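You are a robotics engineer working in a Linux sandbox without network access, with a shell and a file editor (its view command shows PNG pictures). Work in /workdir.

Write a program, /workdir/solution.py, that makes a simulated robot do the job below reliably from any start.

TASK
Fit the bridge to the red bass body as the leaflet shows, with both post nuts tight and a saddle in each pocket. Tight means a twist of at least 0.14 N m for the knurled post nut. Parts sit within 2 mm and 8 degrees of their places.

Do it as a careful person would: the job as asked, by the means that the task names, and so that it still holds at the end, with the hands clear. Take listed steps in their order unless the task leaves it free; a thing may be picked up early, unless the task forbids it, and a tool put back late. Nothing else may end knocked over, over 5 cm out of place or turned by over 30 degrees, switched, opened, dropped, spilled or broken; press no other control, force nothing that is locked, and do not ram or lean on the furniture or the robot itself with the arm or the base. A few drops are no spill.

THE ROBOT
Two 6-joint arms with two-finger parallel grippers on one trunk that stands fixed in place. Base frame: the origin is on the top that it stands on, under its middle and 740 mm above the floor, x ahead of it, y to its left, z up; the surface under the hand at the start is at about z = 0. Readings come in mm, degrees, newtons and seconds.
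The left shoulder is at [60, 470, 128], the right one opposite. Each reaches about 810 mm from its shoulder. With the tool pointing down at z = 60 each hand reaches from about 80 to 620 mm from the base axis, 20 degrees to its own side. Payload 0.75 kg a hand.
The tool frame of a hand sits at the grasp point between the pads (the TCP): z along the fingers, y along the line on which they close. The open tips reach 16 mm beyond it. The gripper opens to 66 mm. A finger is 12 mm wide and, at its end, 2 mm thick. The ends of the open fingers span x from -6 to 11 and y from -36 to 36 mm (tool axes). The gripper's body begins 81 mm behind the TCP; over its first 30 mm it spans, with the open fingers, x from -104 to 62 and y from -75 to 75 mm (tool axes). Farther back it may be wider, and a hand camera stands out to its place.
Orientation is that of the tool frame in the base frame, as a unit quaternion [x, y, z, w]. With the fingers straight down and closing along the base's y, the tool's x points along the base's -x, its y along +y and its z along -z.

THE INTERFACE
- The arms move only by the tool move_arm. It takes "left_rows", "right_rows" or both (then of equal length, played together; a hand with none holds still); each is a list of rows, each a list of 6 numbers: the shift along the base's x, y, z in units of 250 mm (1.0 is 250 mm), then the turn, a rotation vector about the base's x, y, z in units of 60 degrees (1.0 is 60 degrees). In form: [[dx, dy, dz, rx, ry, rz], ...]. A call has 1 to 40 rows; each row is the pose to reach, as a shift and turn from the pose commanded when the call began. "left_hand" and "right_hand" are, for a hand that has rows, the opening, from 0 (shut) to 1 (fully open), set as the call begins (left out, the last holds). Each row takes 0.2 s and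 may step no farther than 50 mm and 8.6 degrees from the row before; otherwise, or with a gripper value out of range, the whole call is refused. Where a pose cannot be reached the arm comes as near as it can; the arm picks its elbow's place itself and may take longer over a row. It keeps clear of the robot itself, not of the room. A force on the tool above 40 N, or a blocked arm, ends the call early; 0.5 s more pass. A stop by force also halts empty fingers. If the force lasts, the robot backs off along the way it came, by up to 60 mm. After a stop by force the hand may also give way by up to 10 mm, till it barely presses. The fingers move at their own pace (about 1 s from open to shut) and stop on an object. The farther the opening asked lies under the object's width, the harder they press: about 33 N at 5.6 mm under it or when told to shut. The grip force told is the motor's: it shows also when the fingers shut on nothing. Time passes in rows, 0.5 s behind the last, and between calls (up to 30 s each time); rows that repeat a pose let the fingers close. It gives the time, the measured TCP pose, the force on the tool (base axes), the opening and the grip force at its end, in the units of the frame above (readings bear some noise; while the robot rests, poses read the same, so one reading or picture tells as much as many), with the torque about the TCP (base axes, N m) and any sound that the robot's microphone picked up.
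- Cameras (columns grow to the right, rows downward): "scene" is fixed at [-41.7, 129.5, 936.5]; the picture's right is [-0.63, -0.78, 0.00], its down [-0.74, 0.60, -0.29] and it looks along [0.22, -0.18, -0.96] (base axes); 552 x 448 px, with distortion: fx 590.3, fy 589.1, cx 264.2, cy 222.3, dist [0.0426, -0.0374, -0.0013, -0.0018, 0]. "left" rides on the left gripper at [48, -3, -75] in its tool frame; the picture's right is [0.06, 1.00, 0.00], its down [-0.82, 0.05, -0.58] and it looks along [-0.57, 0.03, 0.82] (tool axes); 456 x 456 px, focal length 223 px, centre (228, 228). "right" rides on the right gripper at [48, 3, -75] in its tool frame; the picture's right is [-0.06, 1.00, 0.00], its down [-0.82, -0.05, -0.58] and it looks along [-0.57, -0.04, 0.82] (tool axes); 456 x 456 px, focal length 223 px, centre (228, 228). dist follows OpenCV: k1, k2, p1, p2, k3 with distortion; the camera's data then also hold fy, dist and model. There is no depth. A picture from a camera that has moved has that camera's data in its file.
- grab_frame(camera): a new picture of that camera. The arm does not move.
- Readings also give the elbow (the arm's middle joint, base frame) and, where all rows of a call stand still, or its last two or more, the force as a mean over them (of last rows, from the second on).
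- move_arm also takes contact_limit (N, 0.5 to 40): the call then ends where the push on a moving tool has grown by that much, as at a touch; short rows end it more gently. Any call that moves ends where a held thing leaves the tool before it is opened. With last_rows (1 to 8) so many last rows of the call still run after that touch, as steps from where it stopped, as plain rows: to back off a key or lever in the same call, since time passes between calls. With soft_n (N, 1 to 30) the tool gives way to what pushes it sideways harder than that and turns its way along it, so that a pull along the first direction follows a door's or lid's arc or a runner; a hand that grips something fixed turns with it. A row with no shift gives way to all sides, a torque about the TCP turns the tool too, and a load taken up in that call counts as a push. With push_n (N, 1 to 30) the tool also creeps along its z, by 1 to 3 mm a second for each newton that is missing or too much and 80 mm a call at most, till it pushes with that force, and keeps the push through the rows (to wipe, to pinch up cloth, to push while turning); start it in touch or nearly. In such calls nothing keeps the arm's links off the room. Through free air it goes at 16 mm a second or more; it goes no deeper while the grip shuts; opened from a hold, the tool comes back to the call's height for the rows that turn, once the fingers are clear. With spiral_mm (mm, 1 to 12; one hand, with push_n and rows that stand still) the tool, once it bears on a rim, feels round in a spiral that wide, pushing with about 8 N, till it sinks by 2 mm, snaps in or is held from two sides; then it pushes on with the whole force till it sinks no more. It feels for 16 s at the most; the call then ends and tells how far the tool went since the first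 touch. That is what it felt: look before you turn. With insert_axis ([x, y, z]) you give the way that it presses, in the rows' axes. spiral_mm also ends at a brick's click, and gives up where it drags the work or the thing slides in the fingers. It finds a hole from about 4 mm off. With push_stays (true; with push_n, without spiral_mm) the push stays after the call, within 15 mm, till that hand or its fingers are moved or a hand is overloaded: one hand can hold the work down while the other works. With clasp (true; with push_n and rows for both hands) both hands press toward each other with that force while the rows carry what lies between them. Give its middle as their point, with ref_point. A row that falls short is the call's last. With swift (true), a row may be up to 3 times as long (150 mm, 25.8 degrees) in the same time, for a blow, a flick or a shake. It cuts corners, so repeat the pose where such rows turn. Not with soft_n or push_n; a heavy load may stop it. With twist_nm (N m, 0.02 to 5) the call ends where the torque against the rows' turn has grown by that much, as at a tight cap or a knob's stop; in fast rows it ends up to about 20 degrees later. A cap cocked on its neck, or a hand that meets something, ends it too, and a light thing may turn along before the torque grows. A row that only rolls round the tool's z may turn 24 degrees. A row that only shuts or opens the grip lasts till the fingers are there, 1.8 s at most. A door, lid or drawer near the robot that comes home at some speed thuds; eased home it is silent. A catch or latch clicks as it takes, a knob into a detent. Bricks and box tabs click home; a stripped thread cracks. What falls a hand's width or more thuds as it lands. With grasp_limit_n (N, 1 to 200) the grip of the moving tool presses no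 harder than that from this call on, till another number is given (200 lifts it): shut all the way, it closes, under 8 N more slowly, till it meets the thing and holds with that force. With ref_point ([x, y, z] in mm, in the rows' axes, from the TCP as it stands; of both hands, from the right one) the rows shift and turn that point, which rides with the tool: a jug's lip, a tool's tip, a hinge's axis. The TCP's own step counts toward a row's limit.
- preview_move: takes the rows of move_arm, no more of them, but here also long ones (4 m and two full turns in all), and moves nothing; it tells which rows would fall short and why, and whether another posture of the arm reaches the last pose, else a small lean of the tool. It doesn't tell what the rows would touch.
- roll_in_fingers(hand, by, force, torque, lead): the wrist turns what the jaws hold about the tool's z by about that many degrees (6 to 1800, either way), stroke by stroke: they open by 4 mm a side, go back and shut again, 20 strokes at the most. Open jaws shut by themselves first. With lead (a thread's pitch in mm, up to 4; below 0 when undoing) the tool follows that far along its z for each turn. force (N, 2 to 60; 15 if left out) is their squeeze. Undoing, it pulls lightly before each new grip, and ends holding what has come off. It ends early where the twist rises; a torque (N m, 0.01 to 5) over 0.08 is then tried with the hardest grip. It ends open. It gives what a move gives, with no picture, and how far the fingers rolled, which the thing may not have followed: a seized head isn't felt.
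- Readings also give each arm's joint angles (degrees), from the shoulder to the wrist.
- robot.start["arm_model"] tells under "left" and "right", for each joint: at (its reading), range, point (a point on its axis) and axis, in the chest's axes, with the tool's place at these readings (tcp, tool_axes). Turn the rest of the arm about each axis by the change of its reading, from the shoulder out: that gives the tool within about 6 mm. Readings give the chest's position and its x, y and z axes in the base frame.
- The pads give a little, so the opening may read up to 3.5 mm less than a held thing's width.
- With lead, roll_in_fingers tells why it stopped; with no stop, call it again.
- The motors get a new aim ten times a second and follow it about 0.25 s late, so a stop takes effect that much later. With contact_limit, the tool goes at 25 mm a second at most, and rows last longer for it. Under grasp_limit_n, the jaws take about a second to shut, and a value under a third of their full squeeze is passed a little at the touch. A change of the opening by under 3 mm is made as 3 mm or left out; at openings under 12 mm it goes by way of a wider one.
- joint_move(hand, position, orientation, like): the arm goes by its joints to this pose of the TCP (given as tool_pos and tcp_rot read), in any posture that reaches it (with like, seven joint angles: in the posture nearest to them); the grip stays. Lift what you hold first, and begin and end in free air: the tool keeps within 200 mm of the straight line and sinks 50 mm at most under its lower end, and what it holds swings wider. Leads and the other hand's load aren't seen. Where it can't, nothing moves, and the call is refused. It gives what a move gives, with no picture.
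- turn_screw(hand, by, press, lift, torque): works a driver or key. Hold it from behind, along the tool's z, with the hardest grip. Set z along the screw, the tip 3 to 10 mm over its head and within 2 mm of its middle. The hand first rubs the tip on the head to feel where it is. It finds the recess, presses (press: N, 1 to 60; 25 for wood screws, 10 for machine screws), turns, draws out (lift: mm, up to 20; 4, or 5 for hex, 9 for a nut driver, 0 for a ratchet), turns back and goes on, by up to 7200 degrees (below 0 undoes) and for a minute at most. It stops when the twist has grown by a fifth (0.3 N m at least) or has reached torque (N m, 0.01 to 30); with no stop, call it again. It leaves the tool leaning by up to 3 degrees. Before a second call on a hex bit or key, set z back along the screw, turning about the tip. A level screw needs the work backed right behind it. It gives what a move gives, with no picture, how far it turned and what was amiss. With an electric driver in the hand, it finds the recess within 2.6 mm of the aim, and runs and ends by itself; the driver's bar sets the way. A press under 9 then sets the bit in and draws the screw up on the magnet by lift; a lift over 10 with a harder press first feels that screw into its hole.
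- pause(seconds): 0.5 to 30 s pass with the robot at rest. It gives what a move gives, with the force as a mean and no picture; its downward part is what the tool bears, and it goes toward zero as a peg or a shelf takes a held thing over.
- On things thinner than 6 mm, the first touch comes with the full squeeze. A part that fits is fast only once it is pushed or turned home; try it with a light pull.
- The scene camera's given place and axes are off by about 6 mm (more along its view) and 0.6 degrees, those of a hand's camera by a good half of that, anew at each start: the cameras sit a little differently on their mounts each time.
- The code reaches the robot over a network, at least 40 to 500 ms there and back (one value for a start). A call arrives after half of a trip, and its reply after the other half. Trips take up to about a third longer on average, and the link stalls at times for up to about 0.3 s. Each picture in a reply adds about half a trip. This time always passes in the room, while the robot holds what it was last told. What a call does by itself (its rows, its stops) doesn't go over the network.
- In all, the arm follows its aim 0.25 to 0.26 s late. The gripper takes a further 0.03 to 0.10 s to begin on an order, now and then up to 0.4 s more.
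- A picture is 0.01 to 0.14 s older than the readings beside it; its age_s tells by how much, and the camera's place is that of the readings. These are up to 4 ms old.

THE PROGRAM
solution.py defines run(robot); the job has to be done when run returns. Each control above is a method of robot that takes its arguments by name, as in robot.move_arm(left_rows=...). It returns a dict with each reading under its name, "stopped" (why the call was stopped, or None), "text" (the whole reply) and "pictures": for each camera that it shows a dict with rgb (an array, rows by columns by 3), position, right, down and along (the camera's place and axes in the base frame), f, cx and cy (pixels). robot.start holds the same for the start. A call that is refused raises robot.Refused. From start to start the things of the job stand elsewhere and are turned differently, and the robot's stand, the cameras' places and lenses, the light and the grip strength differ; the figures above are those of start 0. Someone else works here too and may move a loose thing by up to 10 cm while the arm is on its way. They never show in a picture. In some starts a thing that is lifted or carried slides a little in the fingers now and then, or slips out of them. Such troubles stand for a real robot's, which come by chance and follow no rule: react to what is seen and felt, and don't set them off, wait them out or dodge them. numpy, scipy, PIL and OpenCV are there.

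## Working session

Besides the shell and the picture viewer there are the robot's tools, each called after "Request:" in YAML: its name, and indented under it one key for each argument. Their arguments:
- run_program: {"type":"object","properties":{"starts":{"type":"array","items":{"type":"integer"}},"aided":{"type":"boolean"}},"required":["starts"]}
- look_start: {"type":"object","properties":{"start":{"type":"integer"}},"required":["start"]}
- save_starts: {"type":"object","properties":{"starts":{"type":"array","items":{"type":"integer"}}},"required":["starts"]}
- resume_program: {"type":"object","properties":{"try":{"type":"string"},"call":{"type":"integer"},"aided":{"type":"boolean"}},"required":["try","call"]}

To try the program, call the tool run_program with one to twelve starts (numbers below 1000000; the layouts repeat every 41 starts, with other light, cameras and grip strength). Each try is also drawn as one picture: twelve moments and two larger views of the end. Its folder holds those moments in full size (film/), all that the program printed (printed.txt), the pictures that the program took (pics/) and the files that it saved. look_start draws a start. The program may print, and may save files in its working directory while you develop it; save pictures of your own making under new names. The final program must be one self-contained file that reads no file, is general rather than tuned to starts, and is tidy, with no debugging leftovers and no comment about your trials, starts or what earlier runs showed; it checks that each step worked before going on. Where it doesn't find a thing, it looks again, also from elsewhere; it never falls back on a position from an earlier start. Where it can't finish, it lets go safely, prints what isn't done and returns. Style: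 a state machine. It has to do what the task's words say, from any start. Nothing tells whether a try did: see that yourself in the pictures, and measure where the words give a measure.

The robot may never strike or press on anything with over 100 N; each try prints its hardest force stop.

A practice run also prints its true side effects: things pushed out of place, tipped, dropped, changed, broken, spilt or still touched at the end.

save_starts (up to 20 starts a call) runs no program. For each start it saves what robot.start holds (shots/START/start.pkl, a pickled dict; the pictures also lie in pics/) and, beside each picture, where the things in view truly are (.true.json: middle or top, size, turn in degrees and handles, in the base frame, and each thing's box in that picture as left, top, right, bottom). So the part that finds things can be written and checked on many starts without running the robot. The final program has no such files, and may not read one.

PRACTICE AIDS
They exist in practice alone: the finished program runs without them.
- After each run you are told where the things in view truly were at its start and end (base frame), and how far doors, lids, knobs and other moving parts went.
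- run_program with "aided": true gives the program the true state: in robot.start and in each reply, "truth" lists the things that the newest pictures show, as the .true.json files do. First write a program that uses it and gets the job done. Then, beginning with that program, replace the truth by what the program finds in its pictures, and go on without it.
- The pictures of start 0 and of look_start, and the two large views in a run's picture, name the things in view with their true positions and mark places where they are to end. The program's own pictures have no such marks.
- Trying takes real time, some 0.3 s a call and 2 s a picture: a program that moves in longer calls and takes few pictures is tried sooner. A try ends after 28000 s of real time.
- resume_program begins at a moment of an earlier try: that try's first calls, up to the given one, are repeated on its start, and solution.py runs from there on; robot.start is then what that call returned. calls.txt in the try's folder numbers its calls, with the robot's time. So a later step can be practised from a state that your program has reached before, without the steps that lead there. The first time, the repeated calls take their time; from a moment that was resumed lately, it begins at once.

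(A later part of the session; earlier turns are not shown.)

Request:
resume_program:
  try: "017_start23"
  call: 166
  aided: true

```text
start 23: the program ran to its end; ended at 949 s after 147 calls; force stops 0; side effects: none; picture: runs/023_start23/film.png
truly, at the start (base frame, mm): bridge bar middle [271.0, 72.0, 5.0], turned -59.0 degrees; brass saddle middle [24.0, 95.0, 8.0], turned -175.0 degrees; brass saddle middle [371.0, 88.0, 8.0], turned 116.0 degrees; brass saddle middle [74.0, 43.0, 8.0], turned 112.0 degrees; brass saddle middle [357.0, 151.0, 8.0], turned -154.0 degrees; knurled post nut middle [172.0, 39.0, 5.0], turned -12.0 degrees; knurled post nut middle [144.0, 146.0, 5.0], turned 169.0 degrees; wound coil middle [328.0, 260.0, 6.0], turned -93.0 degrees; wound coil middle [268.0, 260.0, 6.0], turned -88.0 degrees; bridge leaflet middle [551.0, -80.0, 133.0], turned -90.0 degrees; red bass body middle [283.0, -224.0, 32.0], turned -90.0 degrees; pole piece middle [201.0, 209.0, 19.0], turned 90.0 degrees; pole piece middle [201.0, 243.0, 19.0], turned 90.0 degrees; pole piece middle [201.0, 277.0, 19.0], turned 90.0 degrees; pole piece middle [201.0, 311.0, 19.0], turned 90.0 degrees; pole piece middle [165.0, 209.0, 19.0], turned 90.0 degrees
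truly, at the end (base frame, mm): bridge bar middle [283.0, -89.0, 52.0], turned 90.0 degrees; brass saddle middle [24.0, 95.0, 8.0], turned -175.0 degrees; brass saddle middle [292.0, -90.0, 60.0], turned 90.0 degrees; brass saddle middle [312.0, -92.0, 60.0], turned 90.0 degrees; brass saddle middle [357.0, 151.0, 8.0], turned -154.0 degrees; knurled post nut middle [233.0, -90.0, 62.0], turned -166.0 degrees; knurled post nut middle [144.0, 146.0, 5.0], turned 169.0 degrees; red bass body middle [283.0, -224.0, 32.0], turned -90.0 degrees; pickup leaflet middle [542.0, 450.0, 133.0], turned -90.0 degrees; pole piece middle [201.0, 311.0, 19.0], turned 90.0 degrees; pole piece middle [201.0, 209.0, 19.0], turned 90.0 degrees; bridge leaflet middle [551.0, -80.0, 133.0], turned -90.0 degrees; pole piece middle [165.0, 209.0, 19.0], turned 90.0 degrees; wound coil middle [328.0, 260.0, 6.0], turned -93.0 degrees; pole piece middle [201.0, 277.0, 19.0], turned 90.0 degrees; wound coil middle [268.0, 260.0, 6.0], turned -88.0 degrees
  0.51  0.54 -0.49 -0.  ] nut 53 0.8 [ 0.16 -0.03 -1.01] (-160.0,)
E back w 16.5 [-0.02  1.1   4.58] -3.2/-0.07/-0.16/-160 -4.2/-0.10/-0.13/-160 -4.9/-0.38/-0.22/-159 -6.4/0.10/-0.19/-158 -9.3/-0.02/-0.11/-155 -12.6/0.30/-0.13/-152 -15.8/0.55/-0.06/-149 -19.1/0.77/-0.07/-145 -21.9/0.59/0.00/-142 -25.1/0.81/-0.06/-139 -28.0/0.72/-0.03/-136 -31.1/0.76/-0.01/-133
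E forth w 16.8 [1.49 1.62 4.41] -28.8/1.53/0.03/-135 -25.7/1.44/0.01/-138 -22.5/1.24/0.05/-142 -19.8/1.53/-0.02/-144 -16.8/1.47/0.03/-147 -14.0/1.70/0.03/-150 -11.3/1.96/0.10/-152 -9.0/1.67/0.11/-154 -7.3/1.96/0.15/-155 -5.4/2.11/0.15/-156 -3.3/1.95/0.16/-158 -1.4/2.11/0.16/-159 0.6/2.07/0.19/-160 2.6/2.14/0.26/-160 4.6/2.08/0.25/-162 6.3/2.37/0.23/-163 8.2/2.53/0.21/-163 10.5/2.21/0.20/-163 12.7/1.98/0.17/-164 15.0/1.71/0.20/-164 16.9/1.84/0.18/-164
#281 site 83 0.91 [-0.12  0.04  1.17  0.08  0.04  0.07]
#281 centre [-0.68 -0.35  2.    0.57 -0.25 -0.  ] nut 56 0.85 [ 0.11 -0.07 -0.91] (-164.0,)
#283 site 77 0.91 [-0.08  0.11  1.    0.22  0.12  0.02]
#283 centre [ 0.8  -0.56 -1.36  0.29 -0.06 -0.  ] nut 51 0.77 [ 0.03 -0.07 -0.87] (-164.0,)
E deep w 16.8 [2.72 1.62 0.98] 0.4/1.11/0.11/-164 2.2/1.31/0.20/-164 4.0/1.47/0.16/-164 5.7/1.79/0.17/-164 7.5/1.95/0.32/-164 9.9/1.55/0.15/-165 11.4/2.08/0.30/-165 13.4/2.05/0.26/-165 15.9/1.60/0.21/-165 17.5/1.98/0.26/-165 20.5/0.98/0.16/-166 22.1/1.38/0.19/-166 24.6/0.89/0.11/-166 27.2/0.31/0.05/-166
#301 site 76 0.89 [-0.22  0.03  0.96  0.16  0.13 -0.05]
#301 centre [ 0.21 -1.42 -1.91  0.21 -0.27 -0.  ] nut 55 0.83 [ 0.12 -0.05 -0.91] (-166.0,)
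#303 site 81 0.92 [ 0.35 -0.34  1.09  0.14  0.01 -0.07]
#303 centre [-1.19 -0.31 -1.02  0.24 -0.64 -0.  ] nut 56 0.85 [ 0.09 -0.04 -0.75] (-166.0,)
#305 site 81 0.92 [0.01 0.11 1.16 0.09 0.05 0.12]
#305 centre [-0.79 -0.37 -0.66 -0.05 -0.08  0.  ] nut 56 0.85 [ 0.16 -0.06 -0.99] (-166.0,)
E fast w 16.8 [1.44 1.32 2.87] 24.3/0.70/0.07/-166
#310 site 81 0.91 [ 0.06  0.11  1.04  0.17  0.09 -0.05]
#310 centre [ 0.77 -0.53 -1.24  0.12  0.14  0.  ] nut 51 0.77 [ 0.09 -0.03 -0.86] (-166.0,)
#312 site 82 0.91 [-0.22 -0.07  0.81  0.22  0.05  0.05]
#312 centre [-0.04  0.64 -0.87  0.19 -0.04 -0.  ] nut 52 0.79 [ 0.09 -0.03 -0.73] (-166.0,)
   #313 roll_in_fingers {'hand': 'right', 'by': 90, 'lead': 1.0, 'torque': 0.18} stopped: the twist at the wrist rose to the torque asked for | fingers rolled: 76.0 strokes: 2 stopped: the twist at the wrist rose to the torque asked for
E [-166.0] [-0.1  -0.38  2.73]
calls 313 real s 324 cpu 10
```

```bash
cd /workdir && grep -e '^E stroke' -e '^E back' -e '^E forth' runs/023_start23/printed.txt
```

```text
E stroke 167.36450088193376 [-89.0]
E stroke 167.73323447749374 [-61.0]
E stroke 167.5541913880329 [-34.0]
E stroke 167.59767667574658 [-6.0]
E stroke 167.34318473655807 [20.0]
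E stroke 30.763784964360305 [-160.0]
E back w 16.5 [-0.02  1.1   4.58] -3.2/-0.07/-0.16/-160 -4.2/-0.10/-0.13/-160 -4.9/-0.38/-0.22/-159 -6.4/0.10/-0.19/-158 -9.3/-0.02/-0.11/-155 -12.6/0.30/-0.13/-152 -15.8/0.55/-0.06/-149 -19.1/0.77/-0.07/-145 -21.9/0.59/0.00/-142 -25.1/0.81/-0.06/-139 -28.0/0.72/-0.03/-136 -31.1/0.76/-0.01/-133
E forth w 16.8 [1.49 1.62 4.41] -28.8/1.53/0.03/-135 -25.7/1.44/0.01/-138 -22.5/1.24/0.05/-142 -19.8/1.53/-0.02/-144 -16.8/1.47/0.03/-147 -14.0/1.70/0.03/-150 -11.3/1.96/0.10/-152 -9.0/1.67/0.11/-154 -7.3/1.96/0.15/-155 -5.4/2.11/0.15/-156 -3.3/1.95/0.16/-158 -1.4/2.11/0.16/-159 0.6/2.07/0.19/-160 2.6/2.14/0.26/-160 4.6/2.08/0.25/-162 6.3/2.37/0.23/-163 8.2/2.53/0.21/-163 10.5/2.21/0.20/-163 12.7/1.98/0.17/-164 15.0/1.71/0.20/-164 16.9/1.84/0.18/-164
```

```bash
cd /workdir; ls; wc -l src/*.py dev/*.py; cat build.sh; cat src/1_geometry.py
```

```text
__pycache__
build.sh
dev
pics
runs
shots
solution.py
src
start0
tmp
    84 src/1_geometry.py
   350 src/2_vision.py
   188 src/3_arm.py
   125 src/4_world.py
   434 src/5_job.py
    89 src/debug.py
    25 dev/a10.py
    14 dev/a2.py
    13 dev/a3.py
    11 dev/a4.py
    32 dev/a5.py
    25 dev/a6.py
    11 dev/a7.py
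    13 dev/a8.py
     8 dev/a9.py
    39 dev/base0.py
     6 dev/common.py
    24 dev/e1.py
    16 dev/e2.py
    31 dev/e3.py
    18 dev/e4.py
    19 dev/e5.py
    29 dev/g1.py
    19 dev/g2.py
    34 dev/g3.py
    46 dev/kin.py
    20 dev/mont.py
    41 dev/off.py
    17 dev/plot.py
   158 dev/vis0.py
    18 dev/x1.py
    16 dev/x2.py
    33 dev/x3.py
    16 dev/x4.py
  2022 total
#!/bin/bash
# build.sh [tail-file]: development build;  build.sh final: the clean program
cd /workdir
if [ "$1" = final ]; then cat src/[1-9]_*.py | grep -v '#dbg$' > solution.py
else cat src/[1-8]_*.py src/debug.py > tmp/lib.py; cat tmp/lib.py ${1:-src/9_run.py} > solution.py; fi
python3 -m py_compile solution.py
"""Fits the bridge to the bass body: the bar onto the posts, both nuts tight, four saddles in.

Lengths are in mm and angles in degrees.  A pose is a 4 x 4 matrix; a twist is a shift followed
by a rotation vector, both in the base's axes.  The arms' readings are some degrees off, so each
arm is calibrated from its own pictures, and every grasp and fit is steered by the hand's camera.
"""
from collections import namedtuple

import cv2
import numpy as np
from scipy import ndimage
from scipy.spatial.transform import Rotation


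class Setback(Exception):
    """A step did not work; the state machine decides how to go on."""


# ------------------------------------------------------------------ poses

def pose(position=(0, 0, 0), axes=np.eye(3)):
    T = np.eye(4)
    T[:3, :3], T[:3, 3] = axes, position
    return T


def rotation(vector):
    return cv2.Rodrigues(np.radians(np.asarray(vector, float)))[0]


def turn(x=0., y=0., z=0.):
    return pose(axes=rotation([x, y, z]))


def shift(x=0., y=0., z=0.):
    return pose([x, y, z])


def lying(x, y, yaw):
    """The pose of a thing that stands on the table."""
    return shift(x, y) @ turn(z=yaw)


def inverse(T):
    return pose(-T[:3, :3].T @ T[:3, 3], T[:3, :3].T)


def moved(T, twist):
    return pose(T[:3, 3] + twist[:3], rotation(twist[3:]) @ T[:3, :3])


def between(A, B):
    """The twist that takes pose B to pose A."""
    spin = Rotation.from_matrix(A[:3, :3] @ B[:3, :3].T).as_rotvec(degrees=True)
    return np.r_[A[:3, 3] - B[:3, 3], spin]


def placed(T, points):
    return np.asarray(points) @ T[:3, :3].T + T[:3, 3]


def yaw_of(T):
    return np.degrees(np.arctan2(T[1, 0], T[0, 0]))


def tilt_of(T):
    return np.degrees(np.arccos(np.clip(T[2, 2], -1, 1)))


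def wrapped(angle, period=360):
    return (angle + period / 2) % period - period / 2


def norm(v):
    return np.linalg.norm(v, axis=-1)


def nearest_rotation(columns):
    u, _, v = np.linalg.svd(np.array(columns, float).T)
    return u @ v


DOWN = turn(y=180)
```

```bash
cd /workdir; cat src/2_vision.py
```

```text
# ------------------------------------------------------------------ pictures

class View:
    """A hand camera's picture, white-balanced by the table, with the fingers masked out."""

    def __init__(self, picture, arm):
        self.arm, self.joints, self.opening = arm, arm.joints, arm.opening
        self.focal = picture['f']
        self.centre = np.array([picture['cx'], picture['cy']]) - 0.5
        self.rgb = picture['rgb']  #dbg
        image = cv2.GaussianBlur(picture['rgb'].astype(np.float32), (0, 0), 0.7)
        tint = self.tints(image)
        green = (tint.max(axis=2) < -0.06) & (tint.mean(axis=2) < -0.13) & (image[..., 1] > 40)
        if green.mean() > 0.08:
            red, blue = np.exp(np.array(TABLE_TINT) - np.median(tint[green], axis=0))
            arm.balance = np.array([red, 1, blue], np.float32)
        self.image = image * arm.balance
        self.refresh()

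    @staticmethod
    def tints(image):
        """Log ratios of red and of blue to green."""
        return np.log((image[..., ::2] + 4) / (image[..., 1:2] + 4))

    def refresh(self):
        """Takes over the arm's newest calibration."""
        self.tool = self.arm.true_pose(self.joints)
        self.pose = self.tool @ self.arm.mount
        hidden = np.zeros(self.image.shape[:2], np.uint8)
        for side in (1, -1):
            back, tip, front, heel, far = self.project(placed(self.tool, finger_corners(side, self.opening)))
            outline = [back + 6 * (far - back), back, tip, front, front + 6 * (heel - front)]
            cv2.fillPoly(hidden, [np.round(outline).astype(np.int32)], 1)
        self.hidden = cv2.dilate(hidden, np.ones((5, 5), np.uint8)) > 0

    def cover(self, points):
        """Masks out a convex solid with these corners."""
        outline = cv2.convexHull(np.round(self.project(points)).astype(np.int32))
        covered = cv2.fillConvexPoly(np.zeros(self.hidden.shape, np.uint8), outline, 1)
        self.hidden |= cv2.dilate(covered, np.ones((5, 5), np.uint8)) > 0

    def project(self, points):
        local = placed(inverse(self.pose), points)
        return local[..., :2] / np.maximum(local[..., 2:], 1e-3) * self.focal + self.centre

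    def on_level(self, pixels, height):
        flat = (np.asarray(pixels, float) - self.centre) / self.focal
        rays = np.concatenate([flat, np.ones_like(flat[..., :1])], axis=-1) @ self.pose[:3, :3].T
        return self.pose[:3, 3] + rays * (height - self.pose[2, 3]) / np.minimum(rays[..., 2:], -1e-3)

    def sample(self, pixels, image=None):
        pixels = pixels.astype(np.float32)
        return cv2.remap(self.image if image is None else image, pixels[..., 0], pixels[..., 1],
                         cv2.INTER_CUBIC, borderMode=cv2.BORDER_REPLICATE)

    def lookup(self, mask, pixels, border=3):
        """The mask at these pixels; False beyond the picture."""
        size = np.array(mask.shape[::-1])
        index = np.round(np.clip(pixels, -1, size)).astype(int)
        inside = ((index >= border) & (index < size - border)).all(axis=-1)
        index = np.clip(index, 0, size - 1)
        return inside & mask[index[..., 1], index[..., 0]]

    def shows(self, pixels):
        return self.lookup(~self.hidden, pixels)

    def colours(self):
        """Masks of the table, of brass, of the red body and of what is black, grey or white."""
        red, blue = np.moveaxis(self.tints(cv2.GaussianBlur(self.image, (0, 0), 0.6)), 2, 0)
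        table = (red + blue < -0.24) & (red < -0.05) & (blue > -0.5)
        brass = (blue < -0.5) & (red < 0.6)
        grey = ~table & (np.abs(red) < 0.3) & (np.abs(blue) < 0.33)
        return Colours(*(mask & ~self.hidden for mask in (table, brass, red > 0.6, grey)))


Colours = namedtuple('Colours', 'table brass red grey')
TABLE_TINT = (-0.2, -0.22)

# ------------------------------------------------------------------ edge models
# An edge point is a row: place, tangent, outward direction, and the colour weights whose sum
# falls on the way out (all zero: any change of colour).

ANY = np.zeros(3)
LIGHT = np.array([0.3, 0.55, 0.15])


def segment(a, b, outward, colour, step=1.5, margin=0.1):
    a, b = np.asarray(a, float), np.asarray(b, float)
    count = max(1, int(round(norm(b - a) / step)))
    share = margin + (1 - 2 * margin) * (np.arange(count) + 0.5) / count
    rest = np.r_[(b - a) / norm(b - a), outward, colour]
    return np.c_[a + share[:, None] * (b - a), np.tile(rest, (count, 1))]


def circle(centre, radius, colour, count=16):
    angle = (np.arange(count) + 0.5) * 2 * np.pi / count
    out = np.c_[np.cos(angle), np.sin(angle), np.zeros(count)]
    return np.c_[np.asarray(centre) + radius * out, np.cross([0, 0, 1], out), out, np.tile(colour, (count, 1))]


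def facing(edges, eye):
    return edges[((eye - edges[:, :3]) * edges[:, 6:9]).sum(axis=1) > 0]


def finger_corners(side, opening):
    """Corners of a finger's outline in the tool frame: three at the tip, two farther back."""
    corners = np.array([[8.54, 1.72, TIP], [8.3, 0, TIP], [-1.4, 0, TIP], [-17.9, 4.64, -30], [15.8, 17.4, -20]])
    corners[:, 1] = side * (corners[:, 1] + opening / 2)
    return corners


def finger_edges(opening):
    edges = []
    for side in (1, -1):
        back, tip, front, heel, far = finger_corners(side, opening)
        edges += [segment(tip, front, [0, -side, 0], -LIGHT, 1.2, 0.15),
                  segment(front, heel, [0, -side, 0], -LIGHT, 2), segment(back, far, [1, 0, 0], -LIGHT, 1.7)]
    return np.vstack(edges)


TIP = 15.9                                  # the fingers' ends along the tool's z
STRINGS = (np.arange(4) - 1.5) * 19
# The body's frame: on the table under the middle between the posts, x from post to post,
# y away from the neck.
FERRULES = np.array([[x, 41.7, 40.9] for x in STRINGS])
POLES = np.array([[x, y, 48.4] for y in (-75.4, -160.4) for x in STRINGS])
POSTS = (50, -50)
WHEEL_TOP, POST_TOP = 47., 65.
BAR_TOP, POCKET_DEPTH = 10., 4.
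POCKETS = np.c_[STRINGS, -STRINGS * 2 / 19]
NUT_RADIUS, NUT_TOP = 8.8, 9.
SADDLE_END = 7.1
SADDLE_PROFILE = np.array([[6.15, 0], [6.15, 12.6], [1.05, 15.15], [-1.05, 15.15], [-6.15, 12.6], [-6.15, 0]])

BODY_EDGES = np.vstack([circle(c, 2.05, -LIGHT, 12) for c in FERRULES] + [circle(c, 3.95, LIGHT) for c in POLES])


def bar_outline(height=BAR_TOP):
    edges = []
    for side in (1, -1):
        edges += [segment([-54, 14 * side, height], [54, 14 * side, height], [0, side, 0], LIGHT, 2.5, 0),
                  segment([63 * side, -5, height], [63 * side, 5, height], [side, 0, 0], LIGHT, 2, 0)]
        for across in (1, -1):
            arc = circle([54 * side, 5 * across, height], 9, LIGHT, 20)
            edges.append(arc[(arc[:, 6] * side > 0) & (arc[:, 7] * across > 0)])
    return np.vstack(edges)


def pocket_rim(x, y):
    middle, half = np.array([x, y, BAR_TOP]), np.array([7.4, 6.4, 0])
    return np.vstack([segment(middle + half * (out - along), middle + half * (out + along), out, -LIGHT, 2.2, 0.12)
                      for out in np.array([[1, 0, 0], [-1, 0, 0], [0, 1, 0], [0, -1, 0]])
                      for along in [np.cross([0, 0, 1], out)]])


BAR_EDGES = np.vstack([bar_outline()] + [circle([x, 0, BAR_TOP], 3.2, -LIGHT, 14) for x in POSTS]
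                      + [pocket_rim(*pocket) for pocket in POCKETS])


def nut_edges(eye):
    return np.vstack([circle([0, 0, NUT_TOP], NUT_RADIUS, ANY, 36), circle([0, 0, NUT_TOP], 3.35, ANY, 14),
                      facing(circle([0, 0, 0], NUT_RADIUS, ANY, 36), eye)])


def saddle_edges(eye):
    """The edges of the saddle, a prism with a ridge along its x, that the eye can see."""
    edges, following = [], np.roll(SADDLE_PROFILE, -1, axis=0)
    seen = ((eye[1:] - SADDLE_PROFILE) * (following - SADDLE_PROFILE)[:, ::-1] * [1, -1]).sum(axis=1) > 0
    for i, (a, b) in enumerate(zip(SADDLE_PROFILE, following)):
        edges += [segment([end, *a], [end, *b], [end, 0, 0], ANY, 1, 0.12) for end in (SADDLE_END, -SADDLE_END)
                  if seen[i] or eye[0] / end > 1]
        if seen[i] != seen[i - 1] or (i in (1, 4) and seen[i]):
            edges.append(segment([SADDLE_END, *a], [-SADDLE_END, *a], [0, 0, 1], ANY, 1.2, 0.08))
    return np.vstack(edges)


def box(x, y, z):
    return np.array([[i, j, k] for i in (x, -x) for j in (y, -y) for k in (0, z)], float)


EDGES = {'body': lambda eye: BODY_EDGES, 'bar': lambda eye: BAR_EDGES, 'nut': nut_edges, 'saddle': saddle_edges}
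CORNERS = {'bar': box(63, 14, BAR_TOP), 'saddle': box(7, 6, 15),
           'nut': np.vstack([circle([0, 0, z], NUT_RADIUS, ANY)[:, :3] for z in (0, NUT_TOP)])}

# ------------------------------------------------------------------ fitting a model to a picture

Fit = namedtuple('Fit', 'pose covariance matched share')


def find_edges(view, X, edges, reach):
    """For each edge point: where its edge lies in the picture, the normal, the strength, and if it shows."""
    points = placed(X, edges[:, :3])
    pixels = view.project(points)
    along = view.project(points + 0.2 * edges[:, 3:6] @ X[:3, :3].T) - pixels
    outward = view.project(points + 0.02 * edges[:, 6:9] @ X[:3, :3].T) - pixels
    normal = np.c_[along[:, 1], -along[:, 0]] / (norm(along)[:, None] + 1e-9)
    normal *= np.where((normal * outward).sum(axis=1) < 0, -1, 1)[:, None]
    steps = np.arange(-reach - 1, reach + 1.01, 0.5)
    profile = view.sample(pixels[:, None] + steps[:, None] * normal[:, None])
    fall, colour = profile[:, :-2] - profile[:, 2:], edges[:, None, 9:]
    fall = np.where(colour.any(axis=2), (fall * colour).sum(axis=2), norm(fall) / 1.7)
    before, here, after, steps = fall[:, :-2], fall[:, 1:-1], fall[:, 2:], steps[2:-2]
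    peaks = np.where((here >= before) & (here > after), here, 0)
    best = np.arange(len(edges)), np.argmax(peaks * np.exp(-0.5 * (steps / reach) ** 2), axis=1)
    bend = np.minimum(before[best] - 2 * here[best] + after[best], -1e-6)
    offset = steps[best[1]] + np.clip(0.25 * (before[best] - after[best]) / bend, -0.5, 0.5)
    found = pixels + offset[:, None] * normal
    shown = view.shows(pixels)
    return found, normal, peaks[best] * (shown & view.shows(found)), shown


def pixel_slopes(view, X, points, normal):
    """How far points move along their normals in the picture for a twist of the pose X."""
    local = placed(inverse(view.pose), points)
    depth = np.maximum(local[:, 2:], 1)
    slope = np.c_[normal, -(normal * local[:, :2]).sum(axis=1, keepdims=True) / depth] * view.focal / depth
    slope = slope @ view.pose[:3, :3].T
    return np.c_[slope, np.radians(np.cross(points - X[:3, 3], slope))]


def fit_edges(view, model, expected, spread, start=None, reaches=(4, 3, 2, 1.5, 1.5)):
    """Robustly fits a model's edges.  `spread` is the doubt in the expected pose, along and about its own axes."""
    axes = np.kron(np.eye(2), expected[:3, :3])
    X, prior = expected if start is None else start, axes / np.square(spread) @ axes.T
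    for reach in reaches:
        edges = model(placed(inverse(X), view.pose[:3, 3]))
        found, normal, strength, shown = find_edges(view, X, edges, reach)
        trust = np.clip((strength - 2) / 6, 0, 1)
        for stage in (1, 2, 3):
            points = placed(X, edges[:, :3])
            miss = ((found - view.project(points)) * normal).sum(axis=1)
            slopes = pixel_slopes(view, X, points, normal)
            weight = 4 * trust / (1 + (miss / max(0.45, 0.45 * reach / stage)) ** 2) ** 2
            normal_matrix = slopes.T @ (slopes * weight[:, None]) + prior
            X = moved(X, np.linalg.solve(normal_matrix, slopes.T @ (weight * miss) - prior @ between(X, expected)))
    good = (trust > 0.2) & (np.abs(miss) < 0.7)
    fit = Fit(X, np.linalg.inv(normal_matrix), int(good.sum()), good.sum() / max(shown.sum(), 1))
    DBG.fit(view, fit, points, good, shown)  #dbg
    return fit


def best_fit(view, model, starts, spread):
    return max((fit_edges(view, model, X, spread) for X in starts), key=lambda fit: fit.matched * fit.share)


# ------------------------------------------------------------------ finding things in a picture

def ring_kernel(radius):
    middle = int(radius + 1)
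    kernel = np.zeros((2 * middle + 1, 2 * middle + 1), np.uint8)
    angle = np.arange(12) * np.pi / 6
    kernel[tuple(np.round(middle + radius * np.array([np.sin(angle), np.cos(angle)])).astype(int))] = 1
    return kernel


def find_marks(view):
    """Pixels of light spots on dark (the pickups' poles) and of dark spots in light rings (the ferrules)."""
    green, brightest = np.log(np.maximum(view.image[..., 1], 0) + 12), view.image.max(axis=2)
    poles = ferrules = np.zeros_like(green)
    for radius in (3, 4.2, 6, 8.5, 12, 17):
        around = np.log(cv2.dilate(brightest, ring_kernel(radius)) + 12)
        poles = np.maximum(poles, cv2.GaussianBlur(green, (0, 0), radius / 5) - around)
        around = cv2.erode(green, ring_kernel(0.55 * radius))
        ferrules = np.maximum(ferrules, around - cv2.GaussianBlur(green, (0, 0), radius / 10))
    return [cv2.connectedComponentsWithStats(((score > least) & ~view.hidden).astype(np.uint8))[3][1:]
            for score, least in ((poles, 0.35), (ferrules, 0.2))]


def rows_of_marks(view, pixels, height):
    """Poses of rows of marks that are spaced like the strings (one inner mark may be missing)."""
    spots = view.on_level(pixels, height)[:, :2]
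    for i, j in zip(*np.nonzero(np.abs(norm(spots[:, None] - spots) - 57) < 11)):
        inner = spots[i] + np.array([[1 / 3], [2 / 3]]) * (spots[j] - spots[i])
        if norm(spots[:, None] - inner).min() < 1.5:
            along = spots[j] - spots[i]
            yield lying(*(spots[i] + spots[j]) / 2, np.degrees(np.arctan2(along[1], along[0])))


def find_body(view, spread, expected):
    """The body's pose from its poles and ferrules, wherever it lies in the picture; or None.

    The poles alone don't tell which way round it lies, so they only serve near the expected pose.
    """
    poles, ferrules = find_marks(view)
    on_red = cv2.blur(view.colours().red.astype(np.float32), (101, 101)) > 0.05
    poles, ferrules = poles[view.lookup(on_red, poles)], ferrules[view.lookup(on_red, ferrules)]
    if len(poles) < 3:
        return None
    marks, found = np.vstack([POLES, FERRULES]), np.vstack([poles, ferrules])
    unlike = 1e3 * ((np.arange(len(marks)) < len(POLES))[:, None] != (np.arange(len(found)) < len(poles)))
    prior, best, best_score = np.diag(1 / np.square(spread, dtype=float)), None, 6.5
    for guess in [row @ shift(y=-y) for row in rows_of_marks(view, poles, POLES[0, 2]) for y in POLES[::4, 1]]:
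        X = guess
        for tolerance in (2, 14, 8, 4, 2):
            points = placed(X, marks)
            pixels = view.project(points)
            gaps = norm(pixels[:, None] - found) + unlike
            near = gaps.min(axis=1) < 1 + tolerance * view.focal / norm(points - view.pose[:3, 3])
            miss = (found[gaps.argmin(axis=1)] - pixels)[near].T.ravel()
            slopes = np.vstack([pixel_slopes(view, X, points[near], np.tile(n, (near.sum(), 1))) for n in np.eye(2)])
            X = moved(X, np.linalg.solve(slopes.T @ slopes + prior, slopes.T @ miss - prior @ between(X, guess)))
        twist = between(X, guess)
        score = near.sum() - 0.1 * twist @ prior @ twist
        familiar = expected is not None and norm((X - expected)[:2, 3]) < 60 and X[:3, 0] @ expected[:3, 0] > 0.9
        if score > best_score and near[:4].any() and (near[8:].sum() > 1 or familiar):
            best, best_score = X, score
    return best


def find_parts(view):
    """Kind and rough pose of the loose parts on the table, and the mask of the table with these parts."""
    colours, parts = view.colours(), []
    clear = colours.table.copy()
    for mask, kinds in ((colours.brass, ('saddle',)), (colours.grey, ('nut', 'bar'))):
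        mask = cv2.morphologyEx(mask.astype(np.uint8), cv2.MORPH_OPEN if len(kinds) > 1 else cv2.MORPH_CLOSE,
                                np.ones((3, 3), np.uint8))
        for contour in cv2.findContours(mask, cv2.RETR_EXTERNAL, cv2.CHAIN_APPROX_NONE)[0]:
            if len(contour) < 10:
                continue
            blob = cv2.drawContours(np.zeros_like(mask), [contour], 0, 1, -1)
            rim = cv2.dilate(blob, np.ones((9, 9), np.uint8)) > cv2.dilate(blob, np.ones((5, 5), np.uint8))
            if colours.table[rim].mean() < 0.45 or not view.shows(contour[:, 0]).all():
                continue
            middle = view.on_level(np.argwhere(blob).mean(axis=0)[::-1], 7)
            ray = middle - view.pose[:3, 3]
            steep = -ray[2] / norm(ray)
            if steep < 0.5 or norm(ray) > 560:
                continue
            outline = view.on_level(contour[:, 0], 7)[:, :2].astype(np.float32)
            size = np.sqrt(cv2.contourArea(outline) * steep) + norm(ray) / view.focal
            centre, sides, angle = cv2.minAreaRect(outline)
            long, short = max(sides), min(sides)
            darker = np.median(view.image[blob > 0, 1]) < 0.9 * np.median(view.image[rim, 1])
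            if 'saddle' in kinds and 10 < size < 21 and long * steep < 30:
                parts.append(('saddle', lying(*middle[:2], 0)))
            elif 'nut' in kinds and 11.5 < size < 21 and long * steep < 26 and darker:
                parts.append(('nut', lying(*middle[:2], 0)))
            elif 'bar' in kinds and 108 < long < 146 and 20 < short < 44 and not darker:
                rough = lying(*centre, angle + 90 * (sides[1] > sides[0]))
                fit = fit_edges(view, EDGES['bar'], rough, [8, 8, 4, 1, 1, 5], reaches=(5, 4, 3, 2, 1.5))
                if fit.share < 0.55:
                    continue
                parts.append(('bar', lying(*view.on_level(view.project(placed(fit.pose, [0, 0, 7])), 7)[:2],
                                           yaw_of(fit.pose))))
            else:
                continue
            clear |= cv2.dilate(blob, np.ones((7, 7), np.uint8)) > 0
    return parts, clear
```

```bash
cd /workdir; cat src/3_arm.py src/4_world.py
```

```text
# ------------------------------------------------------------------ the arms

ROW_UNITS = np.array([250] * 3 + [60] * 3)
FULL_OPENING = 66.
STICTION = np.array([0.2, 0.8, 0.4, 0.4, 0.45, 0.4])       # how far each joint's aim may be off before it moves
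FINGERTIPS = shift(z=TIP)


class Arm:
    """One arm with its hand camera.

    `joints` are the angles as read, `aim` those at which it would rest without friction.  `errors`
    holds the joints' offsets, the shoulder's shift and a twist of the camera about the fingertips.
    """

    def __init__(self, robot, side):
        self.robot, self.side = robot, side
        model, picture = robot.start['arm_model'][side], robot.start['pictures'][side]
        used = [i for i, (low, high) in enumerate(model['range']) if high > low]
        chest = np.array(robot.start['chest position'])
        self.home, self.limits = np.array(model['at'])[used], np.array(model['range'])[used]
        self.pivots, self.axes = np.array(model['point'])[used] + chest, np.array(model['axis'])[used]
        self.axes /= norm(self.axes)[:, None]
        self.home_pose = pose(chest + model['tcp'], nearest_rotation(model['tool_axes']))
        self.shoulder = self.pivots[1]
        self.span = norm(np.diff(self.pivots[[1, 2, 4]], axis=0)).sum()
        self.wrist = placed(inverse(self.home_pose), self.pivots[4])
        self.errors, self.balance = np.zeros(15), np.ones(3, np.float32)
        self.joints = self.home
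        self.take(robot.start)
        self.aim, self.trim = self.joints, np.zeros(6)
        self.commanded = self.command(self.aim)
        camera = pose(picture['position'], nearest_rotation([picture[key] for key in ('right', 'down', 'along')]))
        self.first_mount = inverse(self.chain(self.joints)[0]) @ camera

    # kinematics

    def chain(self, q):
        """The tool's pose and each joint's axis and pivot at the angles q."""
        R, t, axes, pivots = np.eye(3), np.zeros(3), [], []
        for axis, pivot, angle in zip(self.axes, self.pivots, q - self.home):
            axes.append(R @ axis)
            pivots.append(R @ pivot + t)
            R = R @ rotation(axis * angle)
            t = pivots[-1] - R @ pivot
        return pose(t, R) @ self.home_pose, np.array(axes), np.array(pivots)

    @staticmethod
    def twists(axes, pivots, point):
        """The twist at a point for one degree about each axis, as columns."""
        return np.vstack([np.radians(np.cross(axes, point - pivots)).T, axes.T])

    def converge(self, T, q):
        for _ in range(40):
            reached, axes, pivots = self.chain(q)
            miss = between(T, reached)
            if np.abs(miss).max() < 1e-3:
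                break
            J = self.twists(axes, pivots, reached[:3, 3])
            step = np.linalg.solve(J.T @ J + 1e-4 * np.eye(6), J.T @ miss)
            q = q + step * min(1, 15 / np.abs(step[:5]).max())
        return q, np.abs(miss).max() < 0.01

    def true_pose(self, q):
        return shift(*self.errors[6:9]) @ self.chain(q + self.errors[:6])[0]

    @property
    def tool(self):
        return self.true_pose(self.joints)

    @property
    def mount(self):
        return moved(FINGERTIPS, self.errors[9:]) @ inverse(FINGERTIPS) @ self.first_mount

    def stretch(self, T):
        """How far short of a straight arm the tool's pose T is."""
        return self.span - norm(placed(T, self.wrist) - self.errors[6:9] - self.shoulder)

    def solve(self, T, near=None):
        """The joint angles that truly put the tool at T, or None."""
        if not 4 < self.stretch(T) < 400:
            return None
        seed = (self.home if near is None else near).copy()
        if near is None:
            was, now = (p[:2] - self.shoulder[:2] for p in (self.pivots[4], placed(T, self.wrist)))
            seed[0] += self.axes[0, 2] * np.degrees(np.arctan2(was[0] * now[1] - was[1] * now[0], was @ now))
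        q, reached = self.converge(shift(*-self.errors[6:9]) @ T, seed + self.errors[:6])
        q = q - self.errors[:6]
        if near is None:
            q = wrapped(q)
        within = (q > self.limits[:, 0] + 2).all() and (q < self.limits[:, 1] - 2).all()
        return q if reached and within and abs(q[3]) < 75 and q[4] > 15 else None

    def sag(self, q):
        """How far the joints give under the arm's weight."""
        T, axes, pivots = self.chain(q)
        elbow, wrist, tool = (np.cross(axes, point - pivots)[:, 2] / -1000 for point in (pivots[2], pivots[4], T[:3, 3]))
        return np.array([0, 2.5 * elbow[1] - 0.8 * wrist[1] + 2.1 * tool[1], 3 * wrist[2] - 1.5 * tool[2],
                         3.5 * tool[3], 3.5 * tool[4], 0])

    def command(self, q):
        """The pose to command so that the arm rests at the angles q."""
        return self.chain(q - self.sag(q) + self.trim)[0]

    # talking to the robot

    def take(self, reply):
        self.reply = reply
        axes = Rotation.from_quat(reply[self.side + '_tcp_rot']).as_matrix()
        seed = np.delete(reply[self.side + '_joint angles'], 2)
        self.joints = self.converge(pose(reply[self.side + '_tool_pos'], axes), seed)[0]
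        self.opening = reply[self.side + '_width']
        return reply

    def look(self):
        picture = self.robot.grab_frame(camera=self.side)['pictures'][self.side]
        DBG.look(self)  #dbg
        return View(picture, self)

    def play(self, aims, opening=None, **options):
        """Moves through these aims.  Returns why the robot stopped early, or None."""
        if opening is not None:
            options[self.side + '_hand'] = opening / FULL_OPENING
        for first in range(0, len(aims), 40):
            batch = aims[first:first + 40]
            rows = [(between(self.command(q), self.commanded) / ROW_UNITS).tolist() for q in batch]
            reply = self.take(self.robot.move_arm(**{self.side + '_rows': rows}, **options))
            if reply['stopped']:
                self.aim, self.trim, self.commanded = self.joints, self.sag(self.joints), self.chain(self.joints)[0]
                return reply['stopped']
            self.aim, self.commanded = batch[-1], self.command(batch[-1])
        return None

    # motions

    def sweep(self, start, goal, pace=1.):
        """Aims on the straight way in joint space."""
        fine = start + np.linspace(0, 1, 9)[:, None] * (goal - start)
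        poses = [self.chain(q)[0] for q in fine]
        steps = np.array([between(A, B) for A, B in zip(poses[1:], poses)])
        count = int(np.ceil(8 * max(norm(steps[:, :3]).max() / 30, norm(steps[:, 3:]).max() / 7, 1e-3) / pace))
        return list(start + np.linspace(0, 1, count + 1)[1:, None] * (goal - start))

    def line(self, T, step=6.):
        """Aims on the straight way of the tool to T."""
        start, q, aims = self.true_pose(self.aim), self.aim, []
        way = between(T, start)
        count = int(np.ceil(max(norm(way[:3]) / step, norm(way[3:]) / 4, 1e-3)))
        for share in np.linspace(0, 1, count + 1)[1:]:
            q = self.solve(moved(start, share * way), q)
            if q is None:
                raise Setback('a pose is out of reach')
            aims.append(q)
        return aims

    def settle(self, aims, rows=26, lead=True, trust=1., **options):
        """Follows the aims and ends with a fading shake, so that friction leaves no joint behind."""
        fade = np.linspace(1.8, 0, rows)
        size = np.r_[np.full(len(aims), 1.2 if lead else 0), fade]
        aims = list(aims) + [aims[-1]] * rows
        stopped = self.play([q + STICTION * s * (-1) ** i for i, (q, s) in enumerate(zip(aims, size))], **options)
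        if stopped:
            raise Setback('the arm was stopped: ' + str(stopped))
        DBG.landing(self)  #dbg
        learnt = trust * (self.joints - self.aim)
        self.aim, self.trim = self.aim + learnt, self.trim - learnt

    def glide(self, T, **options):
        self.settle(self.line(T), **options)

    def land(self, T, tolerance, tries=5):
        """Glides to T until the readings put the tool there."""
        for attempt in range(tries):
            self.glide(T, trust=0.5)
            DBG.note('  land', between(self.tool, T))  #dbg
            if (np.abs(between(self.tool, T)) < tolerance * (1 + 0.2 * attempt)).all():
                break

    def roll(self, angle, step=20., **options):
        """Turns the last joint to this angle."""
        goal = np.r_[self.aim[:5], angle]
        count = int(np.ceil(abs(angle - self.aim[5]) / step + 1e-6))
        return self.play(list(np.linspace(self.aim, goal, count + 1)[1:]) + [goal] * 2, **options)

    def set_fingers(self, opening, **options):
        self.play([self.aim] * 5, opening, **options)


# ------------------------------------------------------------------ what is known of the table

class Thing:
    def __init__(self, kind, X):
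        self.kind, self.pose = kind, X


Sighting = namedtuple('Sighting', 'arm joints thing local root')
ARM_DOUBT = np.array([2, 1, 1, 5, 2, 4] + [2, 2, 2] + [0.15, 0.15, 0.4, 0.25, 0.25, 0.25])
SIGHTING_DOUBT = np.array([0.3, 0.3, 0.3, 0.12, 0.12, 0.12])
PLANAR = [0, 1, 5]                          # the parts of a twist that leave a thing flat on the table


class Calibration:
    """Finds both arms' errors, and the things' poses, that explain all sightings best."""

    def __init__(self, arms):
        self.arms, self.sightings = arms, []

    def add(self, view, thing, X, root):
        self.sightings.append(Sighting(view.arm, view.joints, thing, inverse(view.pose) @ X, root))

    def add_pose(self, view, thing, fit):
        far = max(1, norm(fit.pose[:3, 3] - view.pose[:3, 3]) / 200)
        covariance = fit.covariance + np.diag((far * SIGHTING_DOUBT) ** 2)
        self.add(view, thing, fit.pose, np.linalg.inv(np.linalg.cholesky(covariance)))

    def add_bearing(self, view, thing, X, doubt):
        across = np.linalg.svd((placed(X, [0, 0, 7]) - view.pose[:3, 3])[None])[2][1:]
        self.add(view, thing, X, np.c_[across / doubt, np.zeros((2, 3))])

    def solve(self):
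        things = list(dict.fromkeys(sighting.thing for sighting in self.sightings))
        for rounds_left in range(4, -1, -1):
            stiffness = np.r_[np.tile(ARM_DOUBT ** -2, 2), np.full(3 * len(things), 1e-4)]
            matrix = np.diag(stiffness)
            pull = -stiffness * np.r_[self.arms[0].errors, self.arms[1].errors, np.zeros(3 * len(things))]
            for sighting in self.sightings:
                miss, slopes = self.linearise(sighting)
                index = np.r_[15 * self.arms.index(sighting.arm) + np.arange(15),
                              30 + 3 * things.index(sighting.thing) + np.arange(3)]
                weight = 1 / (1 + miss @ miss / (16 * 6 ** rounds_left))
                matrix[np.ix_(index, index)] += weight * slopes.T @ slopes
                pull[index] -= weight * slopes.T @ miss
            step = np.linalg.solve(matrix, pull)
            for arm, change in zip(self.arms, step[:30].reshape(2, 15)):
                arm.errors = arm.errors + change
            for thing, (x, y, yaw) in zip(things, step[30:].reshape(-1, 3)):
                thing.pose = moved(thing.pose, np.array([x, y, 0, 0, 0, yaw]))

    @staticmethod
    def linearise(sighting):
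        arm = sighting.arm
        tool, axes, pivots = arm.chain(sighting.joints + arm.errors[:6])
        seen = tool @ arm.mount @ sighting.local
        slopes = np.c_[arm.twists(axes, pivots, seen[:3, 3]), np.eye(6)[:, :3],
                       np.vstack([tool[:3, :3], np.zeros((3, 3))]),
                       arm.twists(tool[:3, :3].T, (tool @ FINGERTIPS)[:3, 3], seen[:3, 3]), -np.eye(6)[:, PLANAR]]
        miss = between(shift(*arm.errors[6:9]) @ seen, sighting.thing.pose)
        return sighting.root @ miss, sighting.root @ slopes


def hand_hull(opening):
    """Spheres (x, y, z, radius in the tool frame) that stand for the fingers, the gripper and the wrist."""
    back = np.array([0, 10, 22, 36, 50, 65, 80.])
    fingers = [[x, side * (opening / 2 + y), TIP - b, 0] for b in back for side in (1, -1)
               for x in (-1.4 - 0.36 * b, 3.5, 8.5 + 0.2 * b) for y in (0.1 * b, 1.7 + 0.44 * b)]
    gripper = [[x, y, z, 0] for x in np.linspace(-104, 62, 6) for y in np.linspace(-75, 75, 5) for z in (-81, -111)]
    return np.array(fingers + gripper + [[55, 0, -85, 25], [0, 0, -150, 50], [0, 0, -200, 50]])


def part_hull(kind):
    if kind == 'bar':
        return np.array([[x, y, 4, 7] for x in np.linspace(-56, 56, 11) for y in (-7, 7)])
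    return np.array([[0, 0, 7, 10.]])


class Terrain:
    """Distances to all that stands on the table, from where the pictures show bare table."""

    CELL = 4.
    CORNER = np.array([-100., -480., 0.])

    def __init__(self, views, body):
        cells = np.stack(np.mgrid[:200, :240, :1], axis=-1)[:, :, 0] * self.CELL + self.CORNER
        bare = np.zeros(cells.shape[:2], bool)
        for view in views:
            bare |= view.lookup(find_parts(view)[1], view.project(cells)) & (norm(cells - view.pose[:3, 3]) < 650)
        taken = ndimage.binary_opening(~bare, np.ones((2, 2)))
        x, y, _ = np.moveaxis(placed(inverse(body), cells), 2, 0)
        on_body = (np.abs(x) < 156) & (y > -355) & (y < 94)
        large = ndimage.maximum_filter(ndimage.minimum_filter(taken & ~on_body, 27), 27)
        run = np.cumsum(large, axis=0)
        run -= np.maximum.accumulate(np.where(large, 0, run), axis=0)
        height = np.where(taken, np.where(on_body, 42., 28.), 0)
        height[(np.abs(x) < 52) & (y < -50) & (y > -190)] = 52
        height[(np.abs(x) < 64) & (np.abs(y) < 15)] = 68
        height[large] = np.minimum(265, 10 + 2.05 * self.CELL * run[large])     # a leaflet leans back
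        height[norm(cells) < 50] = 40
        height[norm(cells) < 28] = 400                                          # the robot's own mast
        self.height = height
        solid = np.arange(72) * self.CELL + 1 < height[..., None]
        distance = ndimage.distance_transform_edt(~solid) - ndimage.distance_transform_edt(solid)
        self.distance = (self.CELL * (distance - 0.5 * np.sign(distance))).astype(np.float32)

    def clearance(self, spheres, parts=()):
        """The least gap between these spheres and the terrain or the parts."""
        index = (spheres[:, :3] - self.CORNER) / self.CELL
        gap = (ndimage.map_coordinates(self.distance, index.T, order=1, mode='nearest') - spheres[:, 3]).min()
        low = spheres[spheres[:, 2] < 50]
        for part in parts if len(low) else ():
            other = carried(part.pose, part_hull(part.kind))
            gap = min(gap, (norm(low[:, None, :3] - other[:, :3]) - low[:, 3:] - other[:, 3]).min())
        return gap


def carried(T, spheres):
    return np.c_[placed(T, spheres[:, :3]), spheres[:, 3]]


def crowding(gap, wanted=9.):
    """The cost of coming this near to something."""
    return max(0, wanted - gap) + 5 * max(0, 2 - gap)
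```

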